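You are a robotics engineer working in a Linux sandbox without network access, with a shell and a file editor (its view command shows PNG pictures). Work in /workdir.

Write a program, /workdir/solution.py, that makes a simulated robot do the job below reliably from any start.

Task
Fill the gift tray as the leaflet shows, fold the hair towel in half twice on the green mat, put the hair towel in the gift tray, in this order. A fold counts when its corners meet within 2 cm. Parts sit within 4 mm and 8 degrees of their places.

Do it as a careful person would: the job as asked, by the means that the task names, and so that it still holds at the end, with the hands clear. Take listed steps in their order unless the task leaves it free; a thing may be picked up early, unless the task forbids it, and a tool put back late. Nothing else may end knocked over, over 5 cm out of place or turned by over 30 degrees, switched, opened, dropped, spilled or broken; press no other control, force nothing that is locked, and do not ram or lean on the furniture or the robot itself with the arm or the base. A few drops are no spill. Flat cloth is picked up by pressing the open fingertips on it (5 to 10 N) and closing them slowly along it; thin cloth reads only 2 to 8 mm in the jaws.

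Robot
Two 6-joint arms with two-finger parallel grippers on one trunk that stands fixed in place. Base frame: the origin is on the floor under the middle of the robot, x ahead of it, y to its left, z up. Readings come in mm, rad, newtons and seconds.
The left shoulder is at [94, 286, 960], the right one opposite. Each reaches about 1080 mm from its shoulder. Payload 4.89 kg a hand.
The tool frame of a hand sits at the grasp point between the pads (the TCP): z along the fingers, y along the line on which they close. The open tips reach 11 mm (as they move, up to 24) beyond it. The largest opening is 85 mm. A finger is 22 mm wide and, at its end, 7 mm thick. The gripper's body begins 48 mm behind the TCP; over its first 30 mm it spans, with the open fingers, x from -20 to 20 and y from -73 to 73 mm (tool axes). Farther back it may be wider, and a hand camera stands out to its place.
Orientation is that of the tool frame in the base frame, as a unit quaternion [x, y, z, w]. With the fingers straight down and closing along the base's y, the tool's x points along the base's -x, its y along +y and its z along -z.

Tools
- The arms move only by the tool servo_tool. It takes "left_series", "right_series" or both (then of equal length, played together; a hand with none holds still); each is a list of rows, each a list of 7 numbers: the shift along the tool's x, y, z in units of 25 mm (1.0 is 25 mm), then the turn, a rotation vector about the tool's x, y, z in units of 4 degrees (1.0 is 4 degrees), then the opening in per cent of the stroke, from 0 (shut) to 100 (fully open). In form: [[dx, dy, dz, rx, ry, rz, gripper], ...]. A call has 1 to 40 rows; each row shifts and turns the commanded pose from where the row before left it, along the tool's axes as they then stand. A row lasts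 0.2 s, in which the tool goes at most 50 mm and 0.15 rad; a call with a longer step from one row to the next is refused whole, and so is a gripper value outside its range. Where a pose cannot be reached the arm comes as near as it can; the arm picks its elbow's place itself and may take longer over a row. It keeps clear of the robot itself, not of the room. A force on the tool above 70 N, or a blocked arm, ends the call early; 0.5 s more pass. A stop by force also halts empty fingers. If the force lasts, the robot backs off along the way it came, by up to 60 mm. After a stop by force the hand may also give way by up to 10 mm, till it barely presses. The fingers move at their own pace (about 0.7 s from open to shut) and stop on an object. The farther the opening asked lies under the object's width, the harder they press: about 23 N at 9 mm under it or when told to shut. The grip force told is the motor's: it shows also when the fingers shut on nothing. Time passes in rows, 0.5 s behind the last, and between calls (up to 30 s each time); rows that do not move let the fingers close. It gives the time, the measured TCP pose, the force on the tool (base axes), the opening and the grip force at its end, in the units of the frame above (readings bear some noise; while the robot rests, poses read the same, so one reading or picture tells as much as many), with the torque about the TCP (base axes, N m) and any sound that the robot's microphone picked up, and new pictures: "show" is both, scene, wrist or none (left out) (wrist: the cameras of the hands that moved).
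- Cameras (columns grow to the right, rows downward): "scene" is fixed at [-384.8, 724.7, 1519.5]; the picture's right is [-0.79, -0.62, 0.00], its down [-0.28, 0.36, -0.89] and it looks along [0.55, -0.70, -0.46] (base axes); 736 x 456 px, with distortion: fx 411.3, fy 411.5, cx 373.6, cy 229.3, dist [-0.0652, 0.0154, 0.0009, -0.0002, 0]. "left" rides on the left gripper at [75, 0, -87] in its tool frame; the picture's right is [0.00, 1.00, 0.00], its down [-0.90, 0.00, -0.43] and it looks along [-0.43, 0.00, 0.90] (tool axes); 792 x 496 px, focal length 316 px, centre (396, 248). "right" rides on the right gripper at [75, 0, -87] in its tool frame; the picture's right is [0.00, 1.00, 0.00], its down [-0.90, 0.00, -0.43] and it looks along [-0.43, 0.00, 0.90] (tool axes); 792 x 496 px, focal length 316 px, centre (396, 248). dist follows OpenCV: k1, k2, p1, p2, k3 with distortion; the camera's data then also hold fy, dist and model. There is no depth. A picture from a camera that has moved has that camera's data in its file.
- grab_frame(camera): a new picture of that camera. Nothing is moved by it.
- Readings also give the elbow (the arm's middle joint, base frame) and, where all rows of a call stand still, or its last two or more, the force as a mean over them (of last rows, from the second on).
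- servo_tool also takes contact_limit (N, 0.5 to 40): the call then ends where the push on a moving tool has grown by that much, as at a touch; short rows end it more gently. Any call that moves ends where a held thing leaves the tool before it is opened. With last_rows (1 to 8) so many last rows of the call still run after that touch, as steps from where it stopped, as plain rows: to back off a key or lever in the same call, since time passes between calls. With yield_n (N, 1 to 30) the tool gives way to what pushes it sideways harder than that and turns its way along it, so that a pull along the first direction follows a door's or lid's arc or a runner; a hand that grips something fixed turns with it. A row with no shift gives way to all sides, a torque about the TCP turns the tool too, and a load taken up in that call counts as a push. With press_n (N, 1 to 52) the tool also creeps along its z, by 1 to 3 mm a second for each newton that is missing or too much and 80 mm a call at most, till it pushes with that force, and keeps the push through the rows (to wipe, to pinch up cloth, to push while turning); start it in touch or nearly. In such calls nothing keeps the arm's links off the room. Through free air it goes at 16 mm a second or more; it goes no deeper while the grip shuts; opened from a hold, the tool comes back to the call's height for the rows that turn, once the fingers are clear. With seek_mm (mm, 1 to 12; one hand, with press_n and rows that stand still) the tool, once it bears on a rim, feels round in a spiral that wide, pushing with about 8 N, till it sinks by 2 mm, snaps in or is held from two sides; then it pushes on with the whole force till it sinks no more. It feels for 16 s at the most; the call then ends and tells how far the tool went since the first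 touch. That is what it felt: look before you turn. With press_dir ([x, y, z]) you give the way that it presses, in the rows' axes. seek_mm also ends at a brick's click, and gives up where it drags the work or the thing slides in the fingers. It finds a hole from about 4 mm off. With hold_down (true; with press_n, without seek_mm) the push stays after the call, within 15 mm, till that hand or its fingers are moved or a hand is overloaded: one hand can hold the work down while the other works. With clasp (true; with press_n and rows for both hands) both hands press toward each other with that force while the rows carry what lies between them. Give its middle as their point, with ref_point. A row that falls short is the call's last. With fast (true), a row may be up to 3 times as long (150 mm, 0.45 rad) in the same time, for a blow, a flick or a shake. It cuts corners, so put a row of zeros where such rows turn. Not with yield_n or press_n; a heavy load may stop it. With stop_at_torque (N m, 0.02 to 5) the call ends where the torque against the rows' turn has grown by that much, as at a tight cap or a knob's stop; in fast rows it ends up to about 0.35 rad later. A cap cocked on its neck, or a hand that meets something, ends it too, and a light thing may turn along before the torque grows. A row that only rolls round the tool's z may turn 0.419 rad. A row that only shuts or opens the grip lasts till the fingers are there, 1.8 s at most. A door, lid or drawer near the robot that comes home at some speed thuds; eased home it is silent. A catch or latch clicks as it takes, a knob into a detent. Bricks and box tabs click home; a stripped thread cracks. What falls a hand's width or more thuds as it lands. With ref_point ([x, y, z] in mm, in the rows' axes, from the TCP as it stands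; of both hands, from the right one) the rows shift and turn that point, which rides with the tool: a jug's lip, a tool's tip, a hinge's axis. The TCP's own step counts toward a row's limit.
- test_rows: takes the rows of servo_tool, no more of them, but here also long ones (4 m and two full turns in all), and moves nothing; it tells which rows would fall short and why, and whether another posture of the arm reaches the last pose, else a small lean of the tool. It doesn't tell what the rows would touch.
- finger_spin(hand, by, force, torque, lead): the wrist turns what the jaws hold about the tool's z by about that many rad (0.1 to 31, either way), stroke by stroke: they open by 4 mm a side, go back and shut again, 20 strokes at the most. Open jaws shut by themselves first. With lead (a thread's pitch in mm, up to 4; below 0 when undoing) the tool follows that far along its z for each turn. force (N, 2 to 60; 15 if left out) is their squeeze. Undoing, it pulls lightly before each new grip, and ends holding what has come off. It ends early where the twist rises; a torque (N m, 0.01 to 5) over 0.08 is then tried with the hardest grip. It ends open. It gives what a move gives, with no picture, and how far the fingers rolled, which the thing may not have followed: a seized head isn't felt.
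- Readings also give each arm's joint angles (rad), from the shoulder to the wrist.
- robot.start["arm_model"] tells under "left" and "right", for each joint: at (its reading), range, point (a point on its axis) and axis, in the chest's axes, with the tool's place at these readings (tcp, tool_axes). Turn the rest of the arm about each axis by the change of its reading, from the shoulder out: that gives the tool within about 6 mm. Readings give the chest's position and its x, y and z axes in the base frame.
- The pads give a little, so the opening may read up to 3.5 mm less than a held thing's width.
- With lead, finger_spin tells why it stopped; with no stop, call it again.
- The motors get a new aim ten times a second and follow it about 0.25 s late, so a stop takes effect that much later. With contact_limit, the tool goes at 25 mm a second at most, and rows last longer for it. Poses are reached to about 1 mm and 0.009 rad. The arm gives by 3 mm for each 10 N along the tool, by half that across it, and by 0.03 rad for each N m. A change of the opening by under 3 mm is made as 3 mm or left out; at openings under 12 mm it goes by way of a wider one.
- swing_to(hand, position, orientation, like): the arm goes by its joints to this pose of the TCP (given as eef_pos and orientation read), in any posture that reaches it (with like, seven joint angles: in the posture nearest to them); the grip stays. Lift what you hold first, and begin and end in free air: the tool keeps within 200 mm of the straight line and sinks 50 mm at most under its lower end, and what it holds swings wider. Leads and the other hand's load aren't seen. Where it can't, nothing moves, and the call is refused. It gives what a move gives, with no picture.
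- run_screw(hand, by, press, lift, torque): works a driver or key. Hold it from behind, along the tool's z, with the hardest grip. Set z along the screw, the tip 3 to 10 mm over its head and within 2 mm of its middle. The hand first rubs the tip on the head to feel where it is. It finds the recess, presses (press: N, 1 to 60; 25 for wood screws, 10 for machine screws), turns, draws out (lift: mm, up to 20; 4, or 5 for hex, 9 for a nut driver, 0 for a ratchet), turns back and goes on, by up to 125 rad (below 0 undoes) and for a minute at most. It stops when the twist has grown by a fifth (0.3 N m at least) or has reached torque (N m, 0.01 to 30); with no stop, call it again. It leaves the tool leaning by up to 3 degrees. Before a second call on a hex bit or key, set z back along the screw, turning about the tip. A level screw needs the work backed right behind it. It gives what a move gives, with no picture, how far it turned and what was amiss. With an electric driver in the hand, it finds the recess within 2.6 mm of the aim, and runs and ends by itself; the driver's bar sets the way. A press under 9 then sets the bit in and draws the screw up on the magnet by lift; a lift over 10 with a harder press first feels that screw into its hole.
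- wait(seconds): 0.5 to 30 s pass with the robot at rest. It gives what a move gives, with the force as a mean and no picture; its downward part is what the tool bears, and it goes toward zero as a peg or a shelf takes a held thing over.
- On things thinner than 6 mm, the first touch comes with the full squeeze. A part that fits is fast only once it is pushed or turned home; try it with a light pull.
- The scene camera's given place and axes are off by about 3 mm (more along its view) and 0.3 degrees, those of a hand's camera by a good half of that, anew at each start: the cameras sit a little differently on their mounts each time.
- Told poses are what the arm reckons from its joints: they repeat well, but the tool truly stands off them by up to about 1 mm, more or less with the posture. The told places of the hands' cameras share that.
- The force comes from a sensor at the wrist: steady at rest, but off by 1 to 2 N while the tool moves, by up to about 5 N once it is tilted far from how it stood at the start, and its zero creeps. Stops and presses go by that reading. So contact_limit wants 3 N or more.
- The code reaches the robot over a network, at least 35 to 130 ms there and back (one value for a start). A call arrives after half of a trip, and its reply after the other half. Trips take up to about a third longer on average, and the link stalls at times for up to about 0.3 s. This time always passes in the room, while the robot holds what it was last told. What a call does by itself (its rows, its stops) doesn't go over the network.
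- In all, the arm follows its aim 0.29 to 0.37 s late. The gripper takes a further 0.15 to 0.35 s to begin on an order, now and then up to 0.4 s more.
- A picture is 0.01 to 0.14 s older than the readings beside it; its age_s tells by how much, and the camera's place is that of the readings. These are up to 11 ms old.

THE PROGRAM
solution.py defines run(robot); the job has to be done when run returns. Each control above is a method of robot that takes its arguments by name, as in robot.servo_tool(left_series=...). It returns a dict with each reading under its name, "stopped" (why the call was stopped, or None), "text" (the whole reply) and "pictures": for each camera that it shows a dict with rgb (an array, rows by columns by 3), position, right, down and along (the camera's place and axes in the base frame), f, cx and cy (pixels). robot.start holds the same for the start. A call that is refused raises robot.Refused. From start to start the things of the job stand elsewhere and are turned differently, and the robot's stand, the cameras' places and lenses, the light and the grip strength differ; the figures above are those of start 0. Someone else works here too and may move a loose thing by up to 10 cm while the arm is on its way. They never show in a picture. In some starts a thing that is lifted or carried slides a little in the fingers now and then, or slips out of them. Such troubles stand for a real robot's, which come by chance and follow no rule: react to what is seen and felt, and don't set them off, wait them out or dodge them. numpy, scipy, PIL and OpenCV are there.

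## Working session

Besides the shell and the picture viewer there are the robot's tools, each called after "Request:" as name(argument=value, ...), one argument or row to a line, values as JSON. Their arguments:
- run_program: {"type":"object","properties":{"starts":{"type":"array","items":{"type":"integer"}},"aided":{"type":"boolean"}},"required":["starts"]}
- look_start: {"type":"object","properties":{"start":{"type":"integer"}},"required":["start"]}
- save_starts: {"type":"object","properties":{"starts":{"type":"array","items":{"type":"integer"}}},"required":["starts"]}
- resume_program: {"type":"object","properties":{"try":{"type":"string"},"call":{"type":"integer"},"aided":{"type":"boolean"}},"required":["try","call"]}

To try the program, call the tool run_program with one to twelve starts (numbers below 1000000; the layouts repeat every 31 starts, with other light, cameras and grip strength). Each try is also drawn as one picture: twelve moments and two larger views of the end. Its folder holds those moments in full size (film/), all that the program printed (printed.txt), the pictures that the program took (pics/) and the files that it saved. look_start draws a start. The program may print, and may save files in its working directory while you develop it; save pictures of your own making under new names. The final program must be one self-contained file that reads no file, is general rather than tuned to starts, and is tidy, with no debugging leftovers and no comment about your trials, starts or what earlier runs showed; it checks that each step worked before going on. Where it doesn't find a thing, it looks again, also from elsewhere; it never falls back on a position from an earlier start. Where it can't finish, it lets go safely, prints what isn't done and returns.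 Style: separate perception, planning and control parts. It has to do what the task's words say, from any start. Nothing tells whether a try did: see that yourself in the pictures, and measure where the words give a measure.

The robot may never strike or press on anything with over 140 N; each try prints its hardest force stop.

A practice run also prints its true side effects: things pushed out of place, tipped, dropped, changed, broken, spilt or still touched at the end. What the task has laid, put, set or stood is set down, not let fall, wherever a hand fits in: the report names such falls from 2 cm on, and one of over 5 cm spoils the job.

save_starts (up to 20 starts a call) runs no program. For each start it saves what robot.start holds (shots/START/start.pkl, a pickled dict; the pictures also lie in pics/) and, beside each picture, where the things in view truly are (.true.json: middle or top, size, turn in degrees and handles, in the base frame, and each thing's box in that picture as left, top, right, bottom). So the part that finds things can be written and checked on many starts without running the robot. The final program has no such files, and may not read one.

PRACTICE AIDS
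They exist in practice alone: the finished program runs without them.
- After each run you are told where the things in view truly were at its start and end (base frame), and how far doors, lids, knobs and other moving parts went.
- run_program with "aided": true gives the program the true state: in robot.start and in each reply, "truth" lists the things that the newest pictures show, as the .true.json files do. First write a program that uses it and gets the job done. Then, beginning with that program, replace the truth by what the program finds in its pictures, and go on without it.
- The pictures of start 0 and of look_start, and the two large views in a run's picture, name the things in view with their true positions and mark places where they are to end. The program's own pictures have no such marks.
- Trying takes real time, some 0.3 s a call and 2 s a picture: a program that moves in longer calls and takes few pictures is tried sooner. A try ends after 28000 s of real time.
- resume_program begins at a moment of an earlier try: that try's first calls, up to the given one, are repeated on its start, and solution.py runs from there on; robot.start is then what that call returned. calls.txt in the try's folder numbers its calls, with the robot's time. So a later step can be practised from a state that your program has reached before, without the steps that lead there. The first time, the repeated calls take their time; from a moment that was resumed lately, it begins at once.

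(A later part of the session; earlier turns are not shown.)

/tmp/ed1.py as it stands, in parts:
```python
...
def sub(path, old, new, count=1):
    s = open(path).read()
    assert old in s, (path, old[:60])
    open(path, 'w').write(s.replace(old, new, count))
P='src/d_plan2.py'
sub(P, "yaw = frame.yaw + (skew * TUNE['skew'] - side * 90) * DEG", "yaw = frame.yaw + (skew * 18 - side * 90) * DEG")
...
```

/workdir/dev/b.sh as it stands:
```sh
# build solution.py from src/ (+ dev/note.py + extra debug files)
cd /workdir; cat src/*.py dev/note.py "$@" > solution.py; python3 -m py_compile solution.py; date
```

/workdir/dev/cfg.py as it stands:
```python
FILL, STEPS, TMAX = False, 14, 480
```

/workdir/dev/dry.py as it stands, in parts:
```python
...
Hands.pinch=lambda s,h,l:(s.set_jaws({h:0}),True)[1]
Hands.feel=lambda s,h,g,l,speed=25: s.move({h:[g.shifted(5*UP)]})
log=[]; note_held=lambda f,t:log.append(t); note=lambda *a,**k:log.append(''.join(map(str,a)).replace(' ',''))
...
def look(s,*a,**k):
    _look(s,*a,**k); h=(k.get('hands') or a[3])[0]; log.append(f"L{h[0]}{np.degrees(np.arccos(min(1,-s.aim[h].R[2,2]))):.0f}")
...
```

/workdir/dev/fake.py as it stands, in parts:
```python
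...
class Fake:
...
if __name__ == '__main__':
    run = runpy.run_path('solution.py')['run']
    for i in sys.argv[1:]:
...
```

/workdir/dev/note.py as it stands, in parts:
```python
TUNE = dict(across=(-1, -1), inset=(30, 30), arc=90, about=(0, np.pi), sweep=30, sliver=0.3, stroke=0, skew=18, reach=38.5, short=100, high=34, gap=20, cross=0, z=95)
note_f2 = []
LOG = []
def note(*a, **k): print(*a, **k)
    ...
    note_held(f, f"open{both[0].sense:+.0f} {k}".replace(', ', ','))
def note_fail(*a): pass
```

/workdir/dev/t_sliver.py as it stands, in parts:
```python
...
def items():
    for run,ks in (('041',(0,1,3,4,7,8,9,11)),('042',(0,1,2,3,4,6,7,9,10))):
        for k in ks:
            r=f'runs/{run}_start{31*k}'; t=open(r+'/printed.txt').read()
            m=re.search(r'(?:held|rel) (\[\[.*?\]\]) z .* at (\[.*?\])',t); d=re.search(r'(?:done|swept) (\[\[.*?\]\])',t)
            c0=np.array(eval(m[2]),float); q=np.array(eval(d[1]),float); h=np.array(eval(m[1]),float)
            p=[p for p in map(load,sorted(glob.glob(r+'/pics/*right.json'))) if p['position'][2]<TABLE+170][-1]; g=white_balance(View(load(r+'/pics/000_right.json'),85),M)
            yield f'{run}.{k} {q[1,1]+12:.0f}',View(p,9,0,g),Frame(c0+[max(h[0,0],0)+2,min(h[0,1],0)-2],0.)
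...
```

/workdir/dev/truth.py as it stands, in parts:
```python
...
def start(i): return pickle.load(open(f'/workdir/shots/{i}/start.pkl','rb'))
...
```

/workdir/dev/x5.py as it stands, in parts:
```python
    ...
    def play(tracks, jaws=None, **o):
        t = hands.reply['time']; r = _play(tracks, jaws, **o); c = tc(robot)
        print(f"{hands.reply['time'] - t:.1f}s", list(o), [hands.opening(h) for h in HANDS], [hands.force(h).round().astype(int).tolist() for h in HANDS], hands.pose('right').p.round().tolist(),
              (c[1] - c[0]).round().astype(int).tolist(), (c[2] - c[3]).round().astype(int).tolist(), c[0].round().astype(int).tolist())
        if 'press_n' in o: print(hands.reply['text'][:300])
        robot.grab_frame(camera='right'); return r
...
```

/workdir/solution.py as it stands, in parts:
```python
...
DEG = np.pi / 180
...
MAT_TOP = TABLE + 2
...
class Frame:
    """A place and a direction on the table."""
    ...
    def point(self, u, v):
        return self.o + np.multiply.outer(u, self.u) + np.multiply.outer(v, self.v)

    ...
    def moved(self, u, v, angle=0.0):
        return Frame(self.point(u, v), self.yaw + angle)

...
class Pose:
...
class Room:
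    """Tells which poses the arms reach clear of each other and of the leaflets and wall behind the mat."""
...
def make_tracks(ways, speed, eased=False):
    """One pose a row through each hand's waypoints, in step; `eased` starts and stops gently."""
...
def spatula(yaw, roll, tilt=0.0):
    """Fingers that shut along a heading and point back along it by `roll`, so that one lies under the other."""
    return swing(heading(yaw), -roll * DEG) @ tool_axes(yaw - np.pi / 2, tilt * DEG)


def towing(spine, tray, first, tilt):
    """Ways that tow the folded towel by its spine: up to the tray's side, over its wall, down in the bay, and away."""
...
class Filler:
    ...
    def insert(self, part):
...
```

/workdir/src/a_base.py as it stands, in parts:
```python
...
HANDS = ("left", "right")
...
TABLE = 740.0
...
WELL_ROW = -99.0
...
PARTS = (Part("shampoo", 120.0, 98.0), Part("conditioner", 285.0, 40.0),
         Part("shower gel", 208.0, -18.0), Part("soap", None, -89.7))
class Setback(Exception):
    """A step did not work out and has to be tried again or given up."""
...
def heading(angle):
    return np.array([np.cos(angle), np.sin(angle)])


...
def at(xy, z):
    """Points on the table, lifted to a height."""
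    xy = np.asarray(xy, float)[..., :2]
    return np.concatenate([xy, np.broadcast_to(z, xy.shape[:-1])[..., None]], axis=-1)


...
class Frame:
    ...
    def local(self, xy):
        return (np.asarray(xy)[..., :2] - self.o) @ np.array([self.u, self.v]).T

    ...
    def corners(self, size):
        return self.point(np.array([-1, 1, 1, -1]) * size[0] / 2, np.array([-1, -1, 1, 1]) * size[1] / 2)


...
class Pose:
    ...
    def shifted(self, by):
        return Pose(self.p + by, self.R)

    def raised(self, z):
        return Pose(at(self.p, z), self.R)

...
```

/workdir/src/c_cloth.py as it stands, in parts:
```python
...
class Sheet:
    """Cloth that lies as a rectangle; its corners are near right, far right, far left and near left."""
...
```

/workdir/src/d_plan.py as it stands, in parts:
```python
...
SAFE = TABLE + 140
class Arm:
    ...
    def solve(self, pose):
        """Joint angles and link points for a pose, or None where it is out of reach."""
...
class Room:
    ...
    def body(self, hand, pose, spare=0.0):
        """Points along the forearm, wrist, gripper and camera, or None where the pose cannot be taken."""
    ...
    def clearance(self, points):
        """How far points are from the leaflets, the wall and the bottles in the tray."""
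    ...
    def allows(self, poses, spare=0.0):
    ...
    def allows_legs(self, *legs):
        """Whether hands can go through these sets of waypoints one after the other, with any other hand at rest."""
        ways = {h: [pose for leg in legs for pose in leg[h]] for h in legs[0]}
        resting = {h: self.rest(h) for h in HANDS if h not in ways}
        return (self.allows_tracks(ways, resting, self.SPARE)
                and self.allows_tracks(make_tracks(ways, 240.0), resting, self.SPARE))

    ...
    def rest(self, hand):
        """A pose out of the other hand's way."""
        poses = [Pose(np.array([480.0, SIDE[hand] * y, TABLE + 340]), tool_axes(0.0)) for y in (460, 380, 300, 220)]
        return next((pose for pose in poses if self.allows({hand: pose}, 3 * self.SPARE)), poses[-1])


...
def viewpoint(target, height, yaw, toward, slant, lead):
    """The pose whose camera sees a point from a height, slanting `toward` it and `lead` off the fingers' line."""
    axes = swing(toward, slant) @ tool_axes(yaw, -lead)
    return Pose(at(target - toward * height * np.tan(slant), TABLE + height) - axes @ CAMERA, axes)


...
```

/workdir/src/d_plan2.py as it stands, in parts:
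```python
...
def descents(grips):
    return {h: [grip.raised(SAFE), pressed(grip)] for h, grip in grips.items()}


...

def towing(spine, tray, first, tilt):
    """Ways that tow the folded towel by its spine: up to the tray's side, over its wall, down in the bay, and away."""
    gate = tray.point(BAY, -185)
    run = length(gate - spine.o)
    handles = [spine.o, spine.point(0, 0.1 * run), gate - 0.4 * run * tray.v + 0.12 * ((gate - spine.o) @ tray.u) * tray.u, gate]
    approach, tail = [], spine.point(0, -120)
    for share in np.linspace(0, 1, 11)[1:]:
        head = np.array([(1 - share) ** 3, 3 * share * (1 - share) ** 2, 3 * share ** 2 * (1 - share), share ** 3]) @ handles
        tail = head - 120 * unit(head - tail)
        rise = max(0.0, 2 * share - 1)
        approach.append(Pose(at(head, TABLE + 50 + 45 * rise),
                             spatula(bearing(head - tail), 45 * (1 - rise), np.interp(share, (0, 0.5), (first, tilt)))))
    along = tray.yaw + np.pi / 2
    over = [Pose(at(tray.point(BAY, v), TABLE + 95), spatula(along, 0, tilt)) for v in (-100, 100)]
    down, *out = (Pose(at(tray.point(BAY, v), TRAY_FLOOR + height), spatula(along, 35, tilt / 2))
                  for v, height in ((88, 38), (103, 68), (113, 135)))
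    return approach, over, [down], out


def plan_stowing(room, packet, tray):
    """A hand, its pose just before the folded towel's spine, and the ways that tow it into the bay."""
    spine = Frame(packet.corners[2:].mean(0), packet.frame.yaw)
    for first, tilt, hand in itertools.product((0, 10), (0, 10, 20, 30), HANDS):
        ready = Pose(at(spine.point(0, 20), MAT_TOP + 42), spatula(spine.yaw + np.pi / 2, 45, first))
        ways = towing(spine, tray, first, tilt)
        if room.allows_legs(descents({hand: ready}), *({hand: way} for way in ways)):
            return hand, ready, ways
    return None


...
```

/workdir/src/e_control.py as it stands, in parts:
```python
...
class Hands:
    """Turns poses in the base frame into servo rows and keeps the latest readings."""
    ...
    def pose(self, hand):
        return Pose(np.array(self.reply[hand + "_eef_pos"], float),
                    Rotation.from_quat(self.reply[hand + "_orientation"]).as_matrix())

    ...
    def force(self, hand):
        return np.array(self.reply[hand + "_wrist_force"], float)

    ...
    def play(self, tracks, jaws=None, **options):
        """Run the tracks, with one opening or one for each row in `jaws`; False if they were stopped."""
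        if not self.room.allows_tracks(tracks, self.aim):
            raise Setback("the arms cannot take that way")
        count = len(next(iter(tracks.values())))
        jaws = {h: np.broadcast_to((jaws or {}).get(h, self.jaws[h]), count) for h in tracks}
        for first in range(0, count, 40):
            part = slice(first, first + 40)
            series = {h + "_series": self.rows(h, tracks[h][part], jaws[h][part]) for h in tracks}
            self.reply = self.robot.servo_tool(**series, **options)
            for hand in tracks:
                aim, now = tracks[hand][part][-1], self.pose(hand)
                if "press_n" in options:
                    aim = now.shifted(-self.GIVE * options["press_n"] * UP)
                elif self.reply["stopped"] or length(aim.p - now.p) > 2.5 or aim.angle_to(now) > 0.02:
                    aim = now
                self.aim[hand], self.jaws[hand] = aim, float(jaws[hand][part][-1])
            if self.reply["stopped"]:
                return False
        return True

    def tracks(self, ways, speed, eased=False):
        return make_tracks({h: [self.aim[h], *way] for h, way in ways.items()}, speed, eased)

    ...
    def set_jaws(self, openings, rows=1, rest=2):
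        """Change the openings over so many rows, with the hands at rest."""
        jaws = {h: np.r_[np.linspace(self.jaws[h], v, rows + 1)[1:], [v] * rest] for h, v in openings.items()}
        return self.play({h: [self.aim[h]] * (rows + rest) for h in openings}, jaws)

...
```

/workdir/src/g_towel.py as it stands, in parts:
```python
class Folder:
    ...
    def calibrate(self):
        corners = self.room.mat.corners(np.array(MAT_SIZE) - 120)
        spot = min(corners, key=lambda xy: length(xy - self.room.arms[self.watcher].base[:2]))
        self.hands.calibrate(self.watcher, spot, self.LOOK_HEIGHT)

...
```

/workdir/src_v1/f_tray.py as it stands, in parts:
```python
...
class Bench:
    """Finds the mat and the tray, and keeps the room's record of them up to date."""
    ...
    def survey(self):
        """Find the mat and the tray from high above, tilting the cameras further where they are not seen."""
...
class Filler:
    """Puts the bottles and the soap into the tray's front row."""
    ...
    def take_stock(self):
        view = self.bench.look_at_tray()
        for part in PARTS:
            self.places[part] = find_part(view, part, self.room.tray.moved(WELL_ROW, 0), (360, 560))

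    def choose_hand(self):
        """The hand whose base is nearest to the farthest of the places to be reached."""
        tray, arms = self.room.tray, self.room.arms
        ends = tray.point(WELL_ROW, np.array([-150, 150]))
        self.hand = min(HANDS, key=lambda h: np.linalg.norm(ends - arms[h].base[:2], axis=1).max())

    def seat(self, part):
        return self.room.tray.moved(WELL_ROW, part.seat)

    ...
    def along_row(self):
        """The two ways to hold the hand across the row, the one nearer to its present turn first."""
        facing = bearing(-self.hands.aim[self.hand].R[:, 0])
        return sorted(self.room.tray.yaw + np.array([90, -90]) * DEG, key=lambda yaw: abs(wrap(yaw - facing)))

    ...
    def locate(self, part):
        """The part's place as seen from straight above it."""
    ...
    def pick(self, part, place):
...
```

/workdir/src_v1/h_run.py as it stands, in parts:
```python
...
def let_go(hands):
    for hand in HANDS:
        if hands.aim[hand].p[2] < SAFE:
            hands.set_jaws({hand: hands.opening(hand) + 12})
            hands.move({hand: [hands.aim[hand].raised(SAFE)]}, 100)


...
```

```bash
cd /workdir && cat > /tmp/ed2.py <<'EOF'
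exec(open('/tmp/ed1.py').read().split("P='src")[0])
sub('src/e_control.py', '''            raise Setback("the arms cannot take that way")''', '''            note_fail(self, tracks)
            raise Setback("the arms cannot take that way")''')
sub('src/e_control.py', '''            if self.reply["stopped"]:
                return False''', '''            if self.reply["stopped"]:
                note_stop(self, options)
                return False''')
s=open('dev/note.py').read()
s=s.replace("TUNE = dict(across=(-1, -1), inset=(30, 30), arc=90, about=(0, np.pi), sweep=30, sliver=0.3, stroke=0, skew=18, reach=38.5, short=100, high=34, gap=20, cross=0, z=95)\n","")
s=s.replace("def note_fail(*a): pass\n",'''def note_where():
    import traceback; return '>'.join(f'{x.name}:{x.lineno}' for x in traceback.extract_stack()[-7:-3])
def note_why(s, poses, spare=0.0):
    for h, p in poses.items():
        if s.body(h, p, spare) is None:
            tag = f"{h[0]}{p.p.round().astype(int).tolist()}"; m, s.mat = s.mat, None; b = s.body(h, p, spare); s.mat = m
            if b is not None:
                e = s.RADII[:, None] - s.clearance(b); return f'{tag} obstacle seg{e.max(1).argmax()} by {e.max():.0f}'
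            r = s.arms[h].solve(p)
            return tag + (' reach' if r is None or r[0][2] < .17 + .04 * spare else ' cam' if (p.p + p.R @ [75, 0, -95])[2] < TABLE + 54 else f' joint/knuckle{r[0].round(1)}')
    return 'gap' + str([p.p.round().astype(int).tolist() for p in poses.values()])
def note_fail(hands, tracks):
    for k, poses in enumerate(zip(*tracks.values())):
        poses = {**hands.aim, **dict(zip(tracks, poses))}
        if not hands.room.allows(poses): print(' NOWAY', note_where(), k, note_why(hands.room, poses)); return
def note_stop(hands, options):
    if 'contact_limit' not in options or '70' in hands.reply['stopped']: print(' STOP', note_where(), hands.reply['stopped'][:70], {h[0]: (hands.pose(h).p.round().astype(int).tolist(), hands.force(h).round().tolist()) for h in HANDS})
''')
open('dev/note.py','w').write(s)
EOF
python3 /tmp/ed2.py && bash dev/b.sh dev/cfg.py dev/x2.py && V=1 python3 dev/dry.py 2>&1 | cut -c1-330; for s in 621 623 638; do echo; echo == $s; tail -c 700 runs/039_start$s/printed.txt; done
```

```text
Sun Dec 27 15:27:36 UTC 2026
0 [ 775. -155.] 0 [18.  0.] o-10,32/14,20 nip o+114,20/0,20 o-10,32/0,20 o+114,20/0,20 F1(28,0,0,(1.0,8,8,0),(1.0,8,8,0)) f2 [r,0,0,0,0] pulled32 spine l 6s
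1 [ 825. -205.] 0 [-32.   0.] o-126,44/0,20 nip o+126,20/0,20 o-10,44/0,20 o+126,20/0,20 F1(3,0,0,(1.0,8,8,0),(1.0,8,8,0)) f2 [r,0,0,0,0] pulled32 spine l 7s
3 [855. 175.] 90 [16. 62.] o+10,20/0,20 nip o-114,20/0,44 o-114,20/0,44 o+114,20/14,20 F1(97,36,90,(0.8,-8,-24,180),(1.0,16,8,0)) f2 [l,0,0,24,0] pulled32 spine r 17s
4 [ 825. -105.] 0 [-32.   0.] o-10,32/14,20 nip o+114,20/0,20 o-10,32/0,20 o+114,20/0,20 F1(-47,-26,0,(1.0,8,8,0),(1.0,8,8,0)) f2 [r,0,0,0,0] pulled32 spine l 6s
5 [825.  -5.] 0 [-32.   0.] o-10,20/0,20 nip o+10,20/0,20 o-10,20/0,20 o+10,20/0,20 F1(-97,0,0,(1.0,8,8,0),(1.0,8,8,0)) f2 [l,0,0,24,0] pulled32 spine l 8s
7 [ 775. -105.] 0 [18.  0.] o-10,32/0,20 nip o+114,20/0,20 o-10,32/0,20 o+114,20/0,20 F1(3,-26,0,(1.0,8,8,0),(1.0,8,8,0)) f2 [r,0,0,0,0] pulled32 spine l 6s
8 [775.  -5.] 0 [18.  0.] o-10,20/0,20 nip o+10,20/0,20 o-10,20/0,20 o+10,20/0,20 F1(-47,0,0,(1.0,8,8,0),(1.0,8,8,0)) f2 [l,0,0,24,0] pulled32 spine l 7s
9 [775. -55.] 0 [18.  0.] o-10,32/0,20 nip o+114,20/0,20 o-10,32/0,20 o+114,20/0,20 F1(-22,-26,0,(1.0,8,8,0),(1.0,8,8,0)) f2 [r,0,0,0,0] pulled32 spine l 7s
12 [825. -55.] 0 [-32.   0.] o-10,32/0,20 nip o+114,20/0,20 o-10,32/0,20 o+114,20/0,20 F1(-72,-26,0,(1.0,8,8,0),(1.0,8,8,0)) f2 [r,0,0,0,0] pulled32 spine l 7s
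14 [775.  45.] 0 [ 18. -26.] o-10,20/0,20 nip o+10,20/0,20 o-10,20/0,20 o+10,20/0,20 F1(-22,-26,0,(1.0,8,8,0),(1.0,8,8,0)) f2 [l,0,0,24,0] pulled32 spine l 7s
17 [855.  75.] 90 [16. 62.] slide l [-146.   22.] 0 o+10,20/0,20 nip o-114,32/0,32 o-126,32/0,32 o+126,20/14,20 F1(97,36,90,(0.6,-16,-32,180),(1.0,8,8,0)) f2 [l,0,0,24,0] pulled32 spine r 17s
20 [ 799. -269.] 45 [32. -0.] o-126,44/14,44 nip o+10,20/26,20 o-10,20/0,44 o+10,20/26,20 F1(-8,0,0,(1.0,8,8,0),(1.0,0,0,0)) f2 [r,0,0,12,0] pulled32 spine l 11s
28 [825.  95.] 0 [-32. -26.] o-10,20/14,32 nip o+10,20/14,20 o-10,20/0,32 o+10,20/14,20 F1(-72,-26,0,(1.0,8,8,0),(1.0,8,8,0)) f2 [l,0,0,12,0] pulled32 spine l 8s

== 621
(0,33)] [3.2, 7.3];  half 168 [2.7, 4.9];t331 a0.98 (2,10) [270,273,396,416] [[-1,-3],[-1,-1],[1,0],[-2,1]]
 F1 (3,4,0,(1.0,8,8,0),(1.0,8,8,0))  f1 [4.1, 8.4];t369 a0.53 (13,13) [144,140,422,421] [[7,12],[-24,-10],[-6,2],[-2,-14]]
  f2 ['r', 12, 12, 0] [10.5];t390 a0.28 (11,7) [152,147,217,213] S38 [[2,20],[-29,-1],[-1,5],[-5,4]]
SETBACK the arms cannot take that way
t415 a0.28 (11,7) [152,147,214,213] S38 [[2,21],[-30,-1],[-2,6],[-6,4]]
SETBACK the arms cannot take that way
t440 a0.28 (11,7) [151,147,215,213] S38 [[2,20],[-29,-2],[-1,5],[-5,4]]
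SETBACK the arms cannot take that way
t468 a0.28 (11,7) [151,148,215,213] S38 [[2,21],[-30,-1],[-2,5],[-6,4]]
SETBACK the arms cannot take that way

== 623
(3,39)] [6.7, 5.3];  half 168 [6.0, 2.9];t239 a0.97 (8,12) [271,269,396,411] [[-4,-4],[-2,-4],[1,2],[-4,-3]]
 F1 (65,20,88,(0.8,-8,-32,180),(1.0,24,8,0))  f1 [6.0, 4.3];t283 a0.52 (6,14) [140,139,418,428] [[-5,3],[-3,17],[-9,7],[-5,-9]]
  f2 ['l', 0, 0, 24] [9.1];t304 a0.28 (6,8) [138,140,225,220] S39 [[-4,26],[-2,40],[-1,1],[-4,3]]
SETBACK the arms cannot take that way
t330 a0.28 (6,7) [138,141,224,219] S39 [[-4,25],[-2,39],[-1,1],[-4,2]]
SETBACK the arms cannot take that way
t357 a0.28 (5,7) [138,139,224,220] S39 [[-4,26],[-2,40],[-1,1],[-4,3]]
SETBACK the arms cannot take that way
t384 a0.28 (5,8) [138,139,224,220] S39 [[-4,26],[-2,40],[-1,1],[-4,3]]
SETBACK the arms cannot take that way

== 638
)] [7.8, 7.8];  half 164 [6.3, 6.7];t189 a0.98 (3,13) [271,272,395,413] [[5,-5],[3,-4],[0,-1],[0,-1]]
 F1 (81,20,92,(0.4,-8,-32,180),(1.0,8,8,0))  f1 [6.3, 7.8];t240 a0.51 (5,18) [138,141,402,410] [[-18,1],[-6,0],[-16,5],[-11,4]]
  f2 ['l', 0, 0, 24] [9.6];t261 a0.26 (9,13) [125,146,201,212] S56 [[-7,17],[4,19],[-9,1],[-10,57]]
SETBACK the arms cannot take that way
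t280 a0.26 (7,13) [125,147,201,213] S56 [[-6,17],[4,18],[-9,0],[-10,57]]
SETBACK the arms cannot take that way
t303 a0.26 (8,14) [125,146,201,214] S56 [[-6,18],[5,19],[-9,1],[-9,57]]
SETBACK the arms cannot take that way
t322 a0.26 (7,12) [125,147,201,212] S56 [[-6,16],[5,18],[-9,0],[-10,56]]
SETBACK the arms cannot take that way
```

```bash
cd /workdir && tail -22 runs/039_start621/calls.txt | cut -c1-200; grep -n "def stow" -A28 src_v1/g_towel.py | head -50
```

```text
158 451.6 s servo_tool
159 453.0 s servo_tool
160 454.3 s servo_tool
161 455.7 s servo_tool
162 457.6 s servo_tool
163 462.0 s servo_tool
164 463.9 s servo_tool
165 464.9 s servo_tool
166 467.6 s servo_tool
167 467.6 s grab_frame
168 469.7 s servo_tool
169 469.7 s grab_frame
170 472.7 s servo_tool
171 472.8 s grab_frame
172 476.7 s servo_tool
173 478.1 s servo_tool
174 479.4 s servo_tool
175 480.8 s servo_tool
176 482.7 s servo_tool
177 487.1 s servo_tool
178 489.0 s servo_tool
179 490.0 s servo_tool
152:    def stow(self, packet):
153-        """Take the folded towel by its spine and tow it over the tray's wall into the bay."""
154-        hands, opening, onward = self.hands, 42.0, packet.frame.v
155-        self.bench.look_at_tray()
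156-        tray = self.room.tray
157-        lined_up = abs(wrap(packet.frame.yaw - tray.yaw)) < 30 * DEG and self.room.mat.holds(packet.corners, np.add(MAT_SIZE, 10)).all()
158-        plan = lined_up and plan_stowing(self.room, packet, tray)
159-        if not plan:
160-            self.slide(packet.frame, Frame(self.room.mat.point(tray.u @ (tray.o - self.room.mat.o), 0), tray.yaw))
161-            self.away = tray.u
162-            return False
163-        hand, ready, ways = plan
164-        hands.travel([{hand: ready}], {hand: opening})
165-        hands.feel(hand, ready.shifted(-16 * UP), 3, 20)
166-        hands.move({hand: [hands.aim[hand].shifted(at(-28 * onward, 1))]}, 60)
167-        jaws = np.r_[np.linspace(opening, 0, 7)[1:], 0, 0, 0]
168-        shut = opening - np.maximum(np.r_[opening, jaws[:-1]], 12)
169-        hands.play({hand: [hands.aim[hand].shifted(at(-0.354 * gone * onward, -0.27 * gone)) for gone in shut]}, {hand: jaws})
170-        note_held(self, f'spine {hand[0]}')
171-        if hands.opening(hand) < 4:
172-            raise Setback("the fingers did not get hold of the folded towel")
173-        for way, speed in zip(ways, (100, 100, 60)):
174-            hands.move({hand: way}, speed, eased=True)
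175-            note_rel(self, hand)
176-        end = hands.aim[hand]
177-        hands.play({hand: [end.shifted(rise * UP) for rise in (0, 2, 4, 4)]}, {hand: [20, 24, 24, 24]})
178-        hands.move({hand: ways[-1]}, 100)
179-        self.expected = tray.point(BAY, 0)
180-        return True
```

```bash
cd /workdir && sed -i 's/g.shifted(5\*UP)/g.shifted(float(os.environ.get("FEEL",5))*UP)/' dev/dry.py && FEEL=0 V=1 python3 dev/dry.py 0 1 3 18 2>&1 | cut -c1-500
```

```text
0 [ 775. -155.] 0 [18.  0.] o-10,32/14,20 nip o+114,20/0,20 o-10,32/0,20 o+114,20/0,20 F1(28,0,0,(1.0,8,8,0),(1.0,8,8,0)) f2 [r,0,0,0,0] pulled32 spine l 6s
1 [ 825. -205.] 0 [-32.   0.] o-126,44/0,20 nip o+126,20/0,20 o-10,44/0,20 o+126,20/0,20 F1(3,0,0,(1.0,8,8,0),(1.0,8,8,0)) f2 [r,0,0,0,0] pulled32 spine l 8s
3 [855. 175.] 90 [16. 62.] o+10,20/0,20 nip o-114,20/0,44 o-114,20/0,44 o+114,20/14,20 F1(97,36,90,(0.8,-8,-24,180),(1.0,16,8,0)) f2 [l,0,0,24,0] pulled32 spine r 19s
18 [855.  75.] 90 [16. 62.] o+126,20/0,20 nip o-114,32/0,32 o-126,32/0,32 o+126,20/14,20 F1(97,36,90,(0.6,-16,-32,180),(1.0,8,8,0)) f2 [l,0,0,24,0] pulled32 spine r 17s
```

```bash
cd /workdir && cat > /tmp/ed3.py <<'EOF'
exec(open('/tmp/ed1.py').read().split("P='src")[0])
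sub('src/d_plan2.py', '''itertools.product((0, 10), (0, 10, 20, 30), HANDS):''', '''itertools.product((0, 10, 20), (0, 10, 20, 30), HANDS):''')
sub('src/d_plan2.py', '''        if room.allows_legs(descents({hand: ready}), *({hand: way} for way in ways)):''',
'''        taking = [ready.shifted(at(-v * spine.v, -z)) for v, z in ((0, 16), (39, 23))]
        if room.allows_legs({hand: [ready.raised(SAFE), *taking]}, *({hand: way} for way in ways)):''')
EOF
python3 /tmp/ed3.py && bash dev/b.sh dev/cfg.py dev/x2.py && V=1 python3 dev/dry.py 0 1 3 4 5 17 20 28 2>&1 | grep -o '^[0-9]* \|F1.*\|<<.*' | cut -c1-400 | paste -sd' ' | sed 's/s \([0-9]* \)/\n\1/g'; cat dev/x4.py; for r in runs/039* runs/041* runs/042*; do grep -o 'a0\.[45][0-9] ([0-9]*,[0-9]*) \[1[0-9][0-9],1[0-9][0-9],[34][0-9][0-9],[34][0-9][0-9]\] \[\[.*\]\]' $r/printed.txt | sed "s/^/$(basename $r | sed 's/_start/./') /"; done | cut -c1-120
```

```text
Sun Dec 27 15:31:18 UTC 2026
0  F1(28,0,0,(1.0,8,8,0),(1.0,8,8,0)) f2 [r,0,0,0,0] pulled32 spine l 6
1  F1(3,0,0,(1.0,8,8,0),(1.0,8,8,0)) f2 [r,0,0,0,0] pulled32 spine l 8
3  F1(97,36,90,(0.8,-8,-24,180),(1.0,16,8,0)) f2 [l,0,0,24,0] pulled32    <<8 no stow: [l[794,272,768] obstacle seg1 by 7] .. [r[832,272,761] joint/knuckle[ 0.6  1.5  0.5  2.8  1.7 -1.1]]>> 18
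4  F1(-47,-26,0,(1.0,8,8,0),(1.0,8,8,0)) f2 [r,0,0,0,0] pulled32 spine l 6
5  F1(-97,0,0,(1.0,8,8,0),(1.0,8,8,0)) f2 [l,0,0,24,0] pulled32 spine l 8
17  F1(97,36,90,(0.6,-16,-32,180),(1.0,8,8,0)) f2 [l,0,0,24,0] pulled32 spine r 18
20  F1(-8,0,0,(1.0,8,8,0),(1.0,0,0,0)) f2 [r,0,0,12,0] pulled32 spine l 11
28  F1(-72,-26,0,(1.0,8,8,0),(1.0,8,8,0)) f2 [l,0,0,12,0] pulled32 spine l 8s
def true_strip(robot, f):
    f.hands.travel([{h: f.hands.room.rest(h) for h in HANDS}]); c = tcorners(robot)[:, :2]
    l, r = np.maximum(c[2], c[3]) + 2, np.array([max(c[0, 0], c[1, 0]), min(c[0, 1], c[1, 1])]) + [2, -2]
    return Sheet(np.array([r - [140, 0], r, l, l - [140, 0]])), c
def run(robot):
    global note_rel
    k = variant(robot); f = quick_flat(robot); hands = f.hands
    a = [-1, -4, -7][k % 3]; i = [28, 33][k // 6]
    TUNE.update(across=(a, a), inset=(i, i), about=[(0, np.pi), (np.pi, 0)][k % 2], stroke=k // 2 % 2)
    sheet = true_sheet(robot, f); print('V', k, a, i, 'stroke', TUNE['stroke'], end='')
    f.fold_lengthwise(sheet); strip, c = true_strip(robot, f)
    print('R', (c[1] - c[0]).round(), 'L', (c[2] - c[3]).round())
    note_rel = lambda f, h: show(robot, '\n rel')
    f.fold_crosswise(strip); c = show(robot, ' swept'); note_rel = lambda f, h: None
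    e = c[:, 1].min() - 2; x = c[:, 0].max() + 2
    sheet = f.inspect().sheet(f.away); hands.look(f.expected, 260, [0.], ['right'], jaws={'right': 0})
    f.stow(sheet); show(robot, ' tray')
039.620 a0.53 (13,15) [144,141,424,428] [[5,14],[-24,-9],[-6,-1],[-3,-20]]
039.621 a0.53 (13,13) [144,140,422,421] [[7,12],[-24,-10],[-6,2],[-2,-14]]
039.623 a0.52 (6,14) [140,139,418,428] [[-5,3],[-3,17],[-9,7],[-5,-9]]
039.625 a0.52 (6,14) [126,140,426,419] [[-16,28],[-5,2],[-8,1],[-7,-16]]
039.625 a0.53 (9,17) [135,138,422,432] [[-2,12],[-5,3],[-7,-3],[-5,-16]]
039.632 a0.53 (10,14) [149,138,423,420] [[5,12],[-29,-8],[-7,7],[-4,-11]]
039.634 a0.55 (9,17) [154,141,426,418] [[2,6],[-38,-14],[-8,4],[-3,-16]]
039.634 a0.55 (9,16) [149,142,427,420] [[5,10],[-35,-15],[-8,4],[-4,-18]]
039.637 a0.52 (7,12) [142,138,424,428] [[-6,16],[-4,5],[-3,5],[0,-5]]
039.638 a0.51 (5,18) [138,141,402,410] [[-18,1],[-6,0],[-16,5],[-11,4]]
039.640 a0.53 (4,14) [144,137,422,428] [[-14,14],[-5,3],[-8,0],[-6,-8]]
039.644 a0.52 (7,8) [141,139,419,426] [[-7,13],[-4,3],[-6,3],[-4,-6]]
039.648 a0.52 (5,9) [142,137,424,425] [[-11,10],[-2,1],[-5,0],[-4,-7]]
```

```bash
cd /workdir && cat > dev/t_stow2.py <<'EOF'
import sys,os; sys.path.insert(0,'dev')
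from fake import Fake
exec(open('solution.py').read())
for i,(o,yaw,S) in {3:((855,175),90,(97,36)),17:((855,75),90,(97,36))}.items():
  r=Fake(i); room=Room(r.start); M=Frame(np.array(o,float),yaw*DEG); room.mat=M; room.tray=M.moved(55,390); room.filled=True
  for du,dv in ((0,0),(8,-12),(-8,12),(8,12),(-8,-12)):
    spine=M.moved(S[0]+du,S[1]+5+dv); out=[]
    for hand in HANDS:
      for roll in (45,38):
        for first in (-20,-10,0,10,20):
          ready = Pose(at(spine.point(0, 20), MAT_TOP + 42), spatula(spine.yaw + np.pi / 2, roll, first))
          taking = [ready.shifted(at(-v * spine.v, -z)) for v, z in ((0, 16), (39, 23))]
          if not room.allows_legs({hand:[ready.raised(SAFE),*taking]}): continue
          ts=[t for t in (-10,0,10,20,30) if room.allows_legs({hand:[ready.raised(SAFE),*taking]},*({hand:w} for w in towing(spine,room.tray,first,t)))]
          out.append(f'{hand[0]}{roll}/{first}:{ts}'.replace(' ',''))
    print(i,du,dv,' '.join(out))
EOF
python3 dev/t_stow2.py
```

```text
3 0 0 l45/10:[] l38/0:[] l38/10:[] l38/20:[] r38/20:[0]
3 8 -12 l45/10:[] l38/10:[] l38/20:[]
3 -8 12 l45/10:[] l38/0:[] l38/10:[] l38/20:[] r38/10:[0] r38/20:[0]
3 8 12 l45/10:[] l38/10:[] l38/20:[] r38/20:[0]
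3 -8 -12 l45/10:[] l38/0:[] l38/10:[] l38/20:[] r38/20:[0]
17 0 0 l45/10:[0,10,20] l38/10:[0,10,20] l38/20:[0,10,20] r45/-10:[-10,0] r45/0:[-10,0] r45/10:[-10,0] r38/-10:[-10,0] r38/0:[-10,0] r38/10:[-10,0] r38/20:[-10,0]
17 8 -12 l45/10:[0,10,20] l38/10:[0,10,20] l38/20:[0,10,20] r45/-10:[-10,0] r45/0:[-10,0] r45/10:[-10,0] r38/0:[-10,0] r38/10:[-10,0] r38/20:[-10,0]
17 -8 12 l45/10:[0,10,20] l38/0:[0,10,20] l38/10:[0,10,20] l38/20:[0,10,20] r45/-10:[-10,0] r45/0:[-10,0] r38/-10:[-10,0] r38/0:[-10,0] r38/10:[-10,0] r38/20:[-10,0]
17 8 12 l45/10:[0,10,20] l38/10:[0,10,20] l38/20:[0,10,20] r45/-10:[-10,0] r45/0:[-10,0] r45/10:[-10,0] r38/-10:[-10,0] r38/0:[-10,0] r38/10:[-10,0] r38/20:[-10,0]
17 -8 -12 l45/10:[0,10,20] l38/0:[0,10,20] l38/10:[0,10,20] l38/20:[0,10,20] r45/-10:[-10,0] r45/0:[-10,0] r45/10:[-10,0] r38/-10:[-10,0] r38/0:[-10,0] r38/10:[-10,0] r38/20:[-10,0]
```

```bash
cd /workdir && cat >> dev/t_stow2.py <<'EOF'
  if i==3:
    print(room.arms['left'].limits.round(2).tolist())
    spine=M.moved(97,41)
    for t in (0,10,20,30):
      out=[]
      for w in towing(spine,room.tray,10,t):
        for p in w:
          P={'left':p,'right':room.rest('right')}
          if not room.allows(P,4): out.append(note_why(room,P,4))
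      print(t,len(out),out[:1],out[-1:])
    for u in (49,65,81,97):
      for v in (25,41,80,120):
        pk=Sheet(M.moved(u,v-107).corners((140,215))); pl=plan_stowing(room,pk,room.tray); print((u,v,pl and pl[0]),end=' ')
EOF
python3 dev/t_stow2.py | grep -v '^[0-9]* -\?[0-9]* -\?[0-9]* l'
```

```text
[[-2.97, 2.97], [-1.66, 1.95], [0.03, 2.86], [-1.15, 4.76], [-2.97, 2.97], [-3.05, 3.05]]
0 3 ['l[377, 264, 783] joint/knuckle[0.1 0.7 2.9 4.2 1.6 1.7]'] ['l[352, 264, 880] joint/knuckle[ 0.1 -0.2  2.9  3.3  1.6  1.7]']
10 3 ['l[377, 264, 783] joint/knuckle[0.2 0.7 2.8 4.1 1.8 1.8]'] ['l[352, 264, 880] joint/knuckle[ 0.2 -0.1  2.8  3.3  1.8  1.8]']
20 3 ['l[377, 264, 783] joint/knuckle[0.3 0.6 2.8 3.9 1.9 1.8]'] ['l[352, 264, 880] joint/knuckle[ 0.3 -0.1  2.8  3.3  1.9  1.9]']
30 4 ['l[768, 269, 790] obstacle seg3 by 1'] ['l[362, 264, 813] joint/knuckle[0.4 0.4 2.8 3.7 2.  1.9]']
(49, 25, 'right') (49, 41, 'right') (49, 80, None) (49, 120, None) (65, 25, 'right') (65, 41, 'right') (65, 80, None) (65, 120, None) (81, 25, None) (81, 41, 'right') (81, 80, None) (81, 120, None) (97, 25, None) (97, 41, None) (97, 80, 'right') (97, 120, 'right') 17 0 0 l45/10:[0,10,20] l38/10:[0,10,20] l38/20:[0,10,20] r45/-10:[-10,0] r45/0:[-10,0] r45/10:[-10,0] r38/-10:[-10,0] r38/0:[-10,0] r38/10:[-10,0] r38/20:[-10,0]
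```

```bash
cd /workdir && cat > dev/t_stow3.py <<'EOF'
import sys,os; sys.path.insert(0,'dev')
from fake import Fake
exec(open('solution.py').read())
r=Fake(3); room=Room(r.start); M=Frame(np.array((855,175.)),90*DEG); room.mat=M; room.tray=M.moved(55,390); room.filled=True
print(room.rest('left').p)
for u,v in ((97,41),(81,25),(49,80)):
  spine=M.moved(u,v)
  for first,t in ((0,0),(10,0),(0,-10),(10,10)):
    ready = Pose(at(spine.point(0, 20), MAT_TOP + 42), spatula(spine.yaw + np.pi / 2, 45, first))
    taking = [ready.shifted(at(-v * spine.v, -z)) for v, z in ((0, 16), (39, 23))]
    way=[ready.raised(SAFE),*taking]+[p for w in towing(spine,room.tray,first,t) for p in w]
    out=[]
    for k,p in enumerate(way+make_tracks({'right':way},240.)['right']):
        P={'right':p,'left':room.rest('left')}
        if not room.allows(P,4):
            B=[room.body(h,q,4) for h,q in P.items()]; g=None if any(b is None for b in B) else np.linalg.norm(B[0][:,None,:,None]-B[1][None,:,None,:],axis=-1).min((2,3))-room.RADII[:,None]-room.RADII
            out.append((k,note_why(room,P,4),g is not None and (round(g.min()),[int(x) for x in np.unravel_index(g.argmin(),g.shape)])))
    print(u,v,first,t,len(out),out[:1],out[-1:])
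EOF
python3 dev/t_stow3.py
```

```text
[ 480.  460. 1080.]
97 41 0 0 4 [(2, 'r[833, 272, 761] reach', False)] [(22, 'r[807, 272, 790] reach', False)]
97 41 10 0 2 [(2, 'r[833, 272, 761] reach', False)] [(21, 'r[833, 272, 761] reach', False)]
97 41 0 -10 17 [(2, 'r[833, 272, 761] reach', False)] [(37, 'r[608, 264, 835] reach', False)]
97 41 10 10 6 [(2, 'r[833, 272, 761] reach', False)] [(26, 'r[750, 268, 790] obstacle seg3 by 9', False)]
81 25 0 0 4 [(2, 'r[849, 256, 761] reach', False)] [(22, 'r[823, 256, 790] reach', False)]
81 25 10 0 2 [(2, 'r[849, 256, 761] reach', False)] [(21, 'r[849, 256, 761] reach', False)]
81 25 0 -10 22 [(2, 'r[849, 256, 761] reach', False)] [(37, 'r[608, 264, 835] reach', False)]
81 25 10 10 4 [(2, 'r[849, 256, 761] reach', False)] [(26, 'r[760, 260, 790] obstacle seg3 by 6', False)]
49 80 0 0 4 [(1, 'r[755, 224, 768] obstacle seg3 by 19', False)] [(21, 'r[794, 224, 761] obstacle seg3 by 1', False)]
49 80 10 0 6 [(1, 'r[755, 224, 768] obstacle seg3 by 30', False)] [(23, 'r[762, 229, 790] obstacle seg3 by 2', False)]
49 80 0 -10 16 [(1, 'r[755, 224, 768] obstacle seg3 by 19', False)] [(37, 'r[608, 264, 835] reach', False)]
49 80 10 10 12 [(1, 'r[755, 224, 768] obstacle seg3 by 30', False)] [(26, 'r[727, 246, 790] obstacle seg3 by 3', False)]
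```

```bash
cd /workdir && cat > /tmp/ed4.py <<'EOF'
exec(open('/tmp/ed1.py').read().split("P='src")[0])
P='src/d_plan2.py'
sub(P,'def towing(spine, tray, first, tilt):','def towing(spine, tray, first, tilt, roll):')
sub(P,'spatula(along, 35, tilt / 2))','spatula(along, roll, tilt / 2))')
sub(P,'for first, tilt, hand in itertools.product((0, 10, 20), (0, 10, 20, 30), HANDS):','for roll, first, tilt, hand in itertools.product((35, 30, 25, 20), (0, 10, 16), (0, 10, 20, 30), HANDS):')
sub(P,'ways = towing(spine, tray, first, tilt)','ways = towing(spine, tray, first, tilt, roll)')
sub(P,'            return hand, ready, ways','            note(f\' tow {hand[0]}{first},{tilt},{roll}\', end=\'\')\n            return hand, ready, ways')
EOF
python3 /tmp/ed4.py && bash dev/b.sh dev/cfg.py dev/x2.py && cat > dev/t_stow2.py <<'EOF'
import sys,os; sys.path.insert(0,'dev')
from fake import Fake
exec(open('solution.py').read())
L=[]; note=lambda s,**k:L.append(s[5:])
for i,(o,yaw,S) in {3:((855,175),90,(97,36)),17:((855,75),90,(97,36)),1:((825,-205),0,(3,0)),20:((799,-269),45,(-8,0)),28:((825,95),0,(-72,-26)),5:((825,-5),0,(-97,0)),4:((825,-105),0,(-47,-26))}.items():
  r=Fake(i); room=Room(r.start); M=Frame(np.array(o,float),yaw*DEG); room.mat=M; room.tray=M.moved(55,390); room.filled=True; L.clear()
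  for du,dv,a in ((0,0,0),(10,-20,3),(-10,15,-3),(10,15,-3),(-10,-20,3),(0,-35,0),(-30,0,0)):
    if not plan_stowing(room,Sheet(M.moved(S[0]+du,S[1]+dv-102,a*DEG).corners((140,215))),room.tray): L.append('NONE')
  print(i,*L)
EOF
python3 dev/t_stow2.py
```

```text
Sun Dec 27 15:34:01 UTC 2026
3 r16,0,35 l10,20,25 l10,20,25 l10,20,25 r16,0,35 l10,20,25 r10,0,35
17 r0,0,35 r0,0,35 r0,0,35 r0,0,35 l0,0,35 r0,0,35 l0,0,35
1 l0,20,35 l10,20,35 l0,20,35 l10,20,35 l0,20,35 l10,20,35 l0,20,35
20 l0,0,35 l0,0,35 l0,0,35 l0,0,35 l0,0,35 r0,0,35 l0,0,35
28 l0,10,35 l0,10,35 l0,10,35 l0,10,35 l0,10,35 l0,10,35 l0,10,35
5 l0,10,35 l0,10,35 l0,10,35 l0,10,35 l0,10,35 l0,10,35 l0,10,35
4 l0,10,35 l0,10,35 l0,10,35 l0,10,35 l0,10,35 l0,10,35 l0,10,35
```

```bash
cd /workdir; ls runs | grep -E '^03[012]' | paste -sd' '; for r in runs/031_*; do echo "== $r: $(grep -v '^shift' $r/printed.txt | cut -c1-200 | head -8 | paste -sd'|')"; done; ls runs/031_start3; head -30 runs/031_start3/calls.txt | cut -c1-100 | paste -sd'|'
```

```text
030_start1 030_start17 030_start20 030_start28 031_start11 031_start13 031_start17 031_start2 031_start22 031_start25 031_start3 031_start5 031_start7 031_start9 032_start0 032_start4 032_start5 032_start8
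== runs/031_start11: pregrasp None|SETBACK the shampoo has moved|pregrasp None|SETBACK the shampoo has moved|pregrasp None|SETBACK the shampoo has moved|pregrasp None|SETBACK the shampoo has moved
== runs/031_start13: pregrasp [-0.2  5. ]|SETBACK the conditioner has moved|pregrasp [-0.1  4.7]|SETBACK the conditioner has moved|pregrasp [-0.3  4.4]|SETBACK the conditioner has moved|pregrasp [-0.5  4.7]|SETBACK the conditioner has moved
== runs/031_start17: down shampoo 4.2 [ 0.3 -0.1  0.7] stopped in row 12 (left hand): the force on the tool changed by as much as was asked; the |pregrasp [-6.5 -0.1]|SETBACK the shower gel has moved|pregrasp [-6.5 -0.2]|SETBACK the shower gel has moved|pregrasp [-6.5 -0.2]|SETBACK the shower gel has moved|pregrasp [-6.5  0.1]
== runs/031_start2: pregrasp [0.2 4.3]|SETBACK the shampoo has moved|pregrasp [0.5 4.8]|SETBACK the shampoo has moved|pregrasp [0.8 4.7]|SETBACK the conditioner has moved|pregrasp [0.5 4.4]|SETBACK the conditioner has moved
== runs/031_start22: pregrasp [0.2 4.7]|SETBACK the conditioner has moved|pregrasp [0.2 4.7]|SETBACK the conditioner has moved|pregrasp [0.2 5. ]|SETBACK the conditioner has moved|SETBACK stopped in row 6 (left hand): the held thing left the tool; the commanded pose is now the measured one|mat [772.5  -7.5] 0 118.3
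== runs/031_start25: pregrasp [0.5 5.1]|SETBACK the shampoo has moved|pregrasp [0.2 5.1]|SETBACK the shampoo has moved|pregrasp [0.2 4.8]|SETBACK the shampoo has moved|pregrasp [0.2 4.9]|SETBACK the shampoo has moved
== runs/031_start3: pregrasp [-5.6 -0.8]|SETBACK the shower gel has moved|pregrasp [-5.9 -0.8]|SETBACK the shower gel has moved|pregrasp [-5.9 -0.5]|SETBACK the shower gel has moved|pregrasp [-5.3 -0.5]|SETBACK the shower gel has moved
== runs/031_start5: pregrasp [-0.1  5.8]|SETBACK the shampoo has moved|pregrasp [0.5 5.8]|SETBACK the shampoo has moved|pregrasp [0.5 5.8]|SETBACK the shampoo has moved|pregrasp [0.1 6.6]|SETBACK the shampoo has moved
== runs/031_start7: pregrasp [-0.2  5.2]|SETBACK the shampoo has moved|pregrasp [-0.5  5.7]|SETBACK the shampoo has moved|pregrasp [0.1 5.2]|SETBACK the shampoo has moved|pregrasp [0.1 5.7]|SETBACK the shampoo has moved
== runs/031_start9: pregrasp [-0.2  6.1]|SETBACK the conditioner has moved|pregrasp [0.2 6.3]|SETBACK the conditioner has moved|pregrasp [0.5 6.2]|SETBACK the conditioner has moved|pregrasp [-0.2  6.1]|SETBACK the conditioner has moved
calls.txt
film
film.png
pics
printed.txt
solution.py
truth0.pkl
1 1.7 s servo_tool|2 1.8 s grab_frame|3 2.0 s grab_frame|4 6.3 s servo_tool|5 6.4 s grab_frame|6 10.5 s servo_tool|7 10.7 s grab_frame|8 10.8 s grab_frame|9 14.9 s servo_tool|10 15.1 s grab_frame|11 18.8 s servo_tool|12 18.9 s grab_frame|13 23.6 s servo_tool|14 23.7 s grab_frame|15 25.6 s servo_tool|16 25.7 s grab_frame|17 26.8 s servo_tool|18 27.0 s grab_frame|19 28.5 s servo_tool|20 28.6 s grab_frame|21 29.7 s servo_tool|22 32.1 s servo_tool|23 34.5 s servo_tool|24 36.1 s servo_tool|25 37.8 s servo_tool|26 37.9 s grab_frame|27 40.1 s servo_tool|28 40.3 s grab_frame|29 43.7 s servo_tool|30 45.4 s servo_tool
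```

```bash
cd /workdir && cat > dev/x6.py <<'EOF'
def run(robot):
    import pickle
    hands = Hands(robot, Room(robot.start)); bench = Bench(hands); bench.survey()
    f = Filler(hands, bench); f.take_stock(); f.choose_hand(); h = f.hand
    hands.calibrate(h, hands.room.tray.point(WELL_ROW, 0), f.LOOK_HEIGHT)
    rng = np.random.default_rng(int(robot.start['left_eef_pos'][0] * 10 + robot.start['right_eef_pos'][1] * 77) % 100000); D = []
    for part in PARTS[::-1]:
        try:
            f.pick(part, f.locate(part))
            a = hands.aim[h]; yaw = f.along_row()[0]; seat = f.seat(part)
            b = viewpoint(seat.o, 255, yaw, heading(yaw), 0, 0); c = Pose(at(seat.o, b.p[2]), b.R)
            tr = hands.tracks({h: [b, c]}, 160)[h]; k = rng.integers(0, len(tr))
            tr = tr[:k + 3]; hands.play({h: tr}, {h: [hands.jaws[h]] * (len(tr) - min(3, len(tr))) + [60] * min(3, len(tr))})
            hands.set_jaws({h: 0}); xy = hands.aim[h].p[:2]; V = []
            for side in (1, -1):
                hands.look(xy + side * 60 * seat.v, 300, f.along_row(), [h], slants=(0, 8, 16), lead=0.0); V.append((hands.dbg['pictures'][h], hands.pose(h).R @ hands.camera_error[h], hands.gains[h]))
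            t = [t for t in hands.dbg['truth'] if part.name in t['name']]
            D.append((part.name, xy, V, hands.dbg['truth'], vars(hands.room.tray))); pickle.dump(D, open('drops.pkl', 'wb'))
            print(part.name[:7], 'from', hands.room.tray.local(xy).round(), [(hands.room.tray.local((x.get('top') or x.get('middle'))).round().tolist(), {k: v for k, v in x.items() if k not in ('name', 'box')}) for x in t] if part is PARTS[0] else [(hands.room.tray.local((x.get('top') or x.get('middle'))).round().tolist(), (x.get('top') or x.get('middle'))[2]) for x in t])
        except Setback as e: print(part.name, e); let_go(hands)
EOF
sed -i "/note('shift'/d" src/b_see.py && bash dev/b.sh dev/x6.py
```

```text
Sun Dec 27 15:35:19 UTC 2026
```

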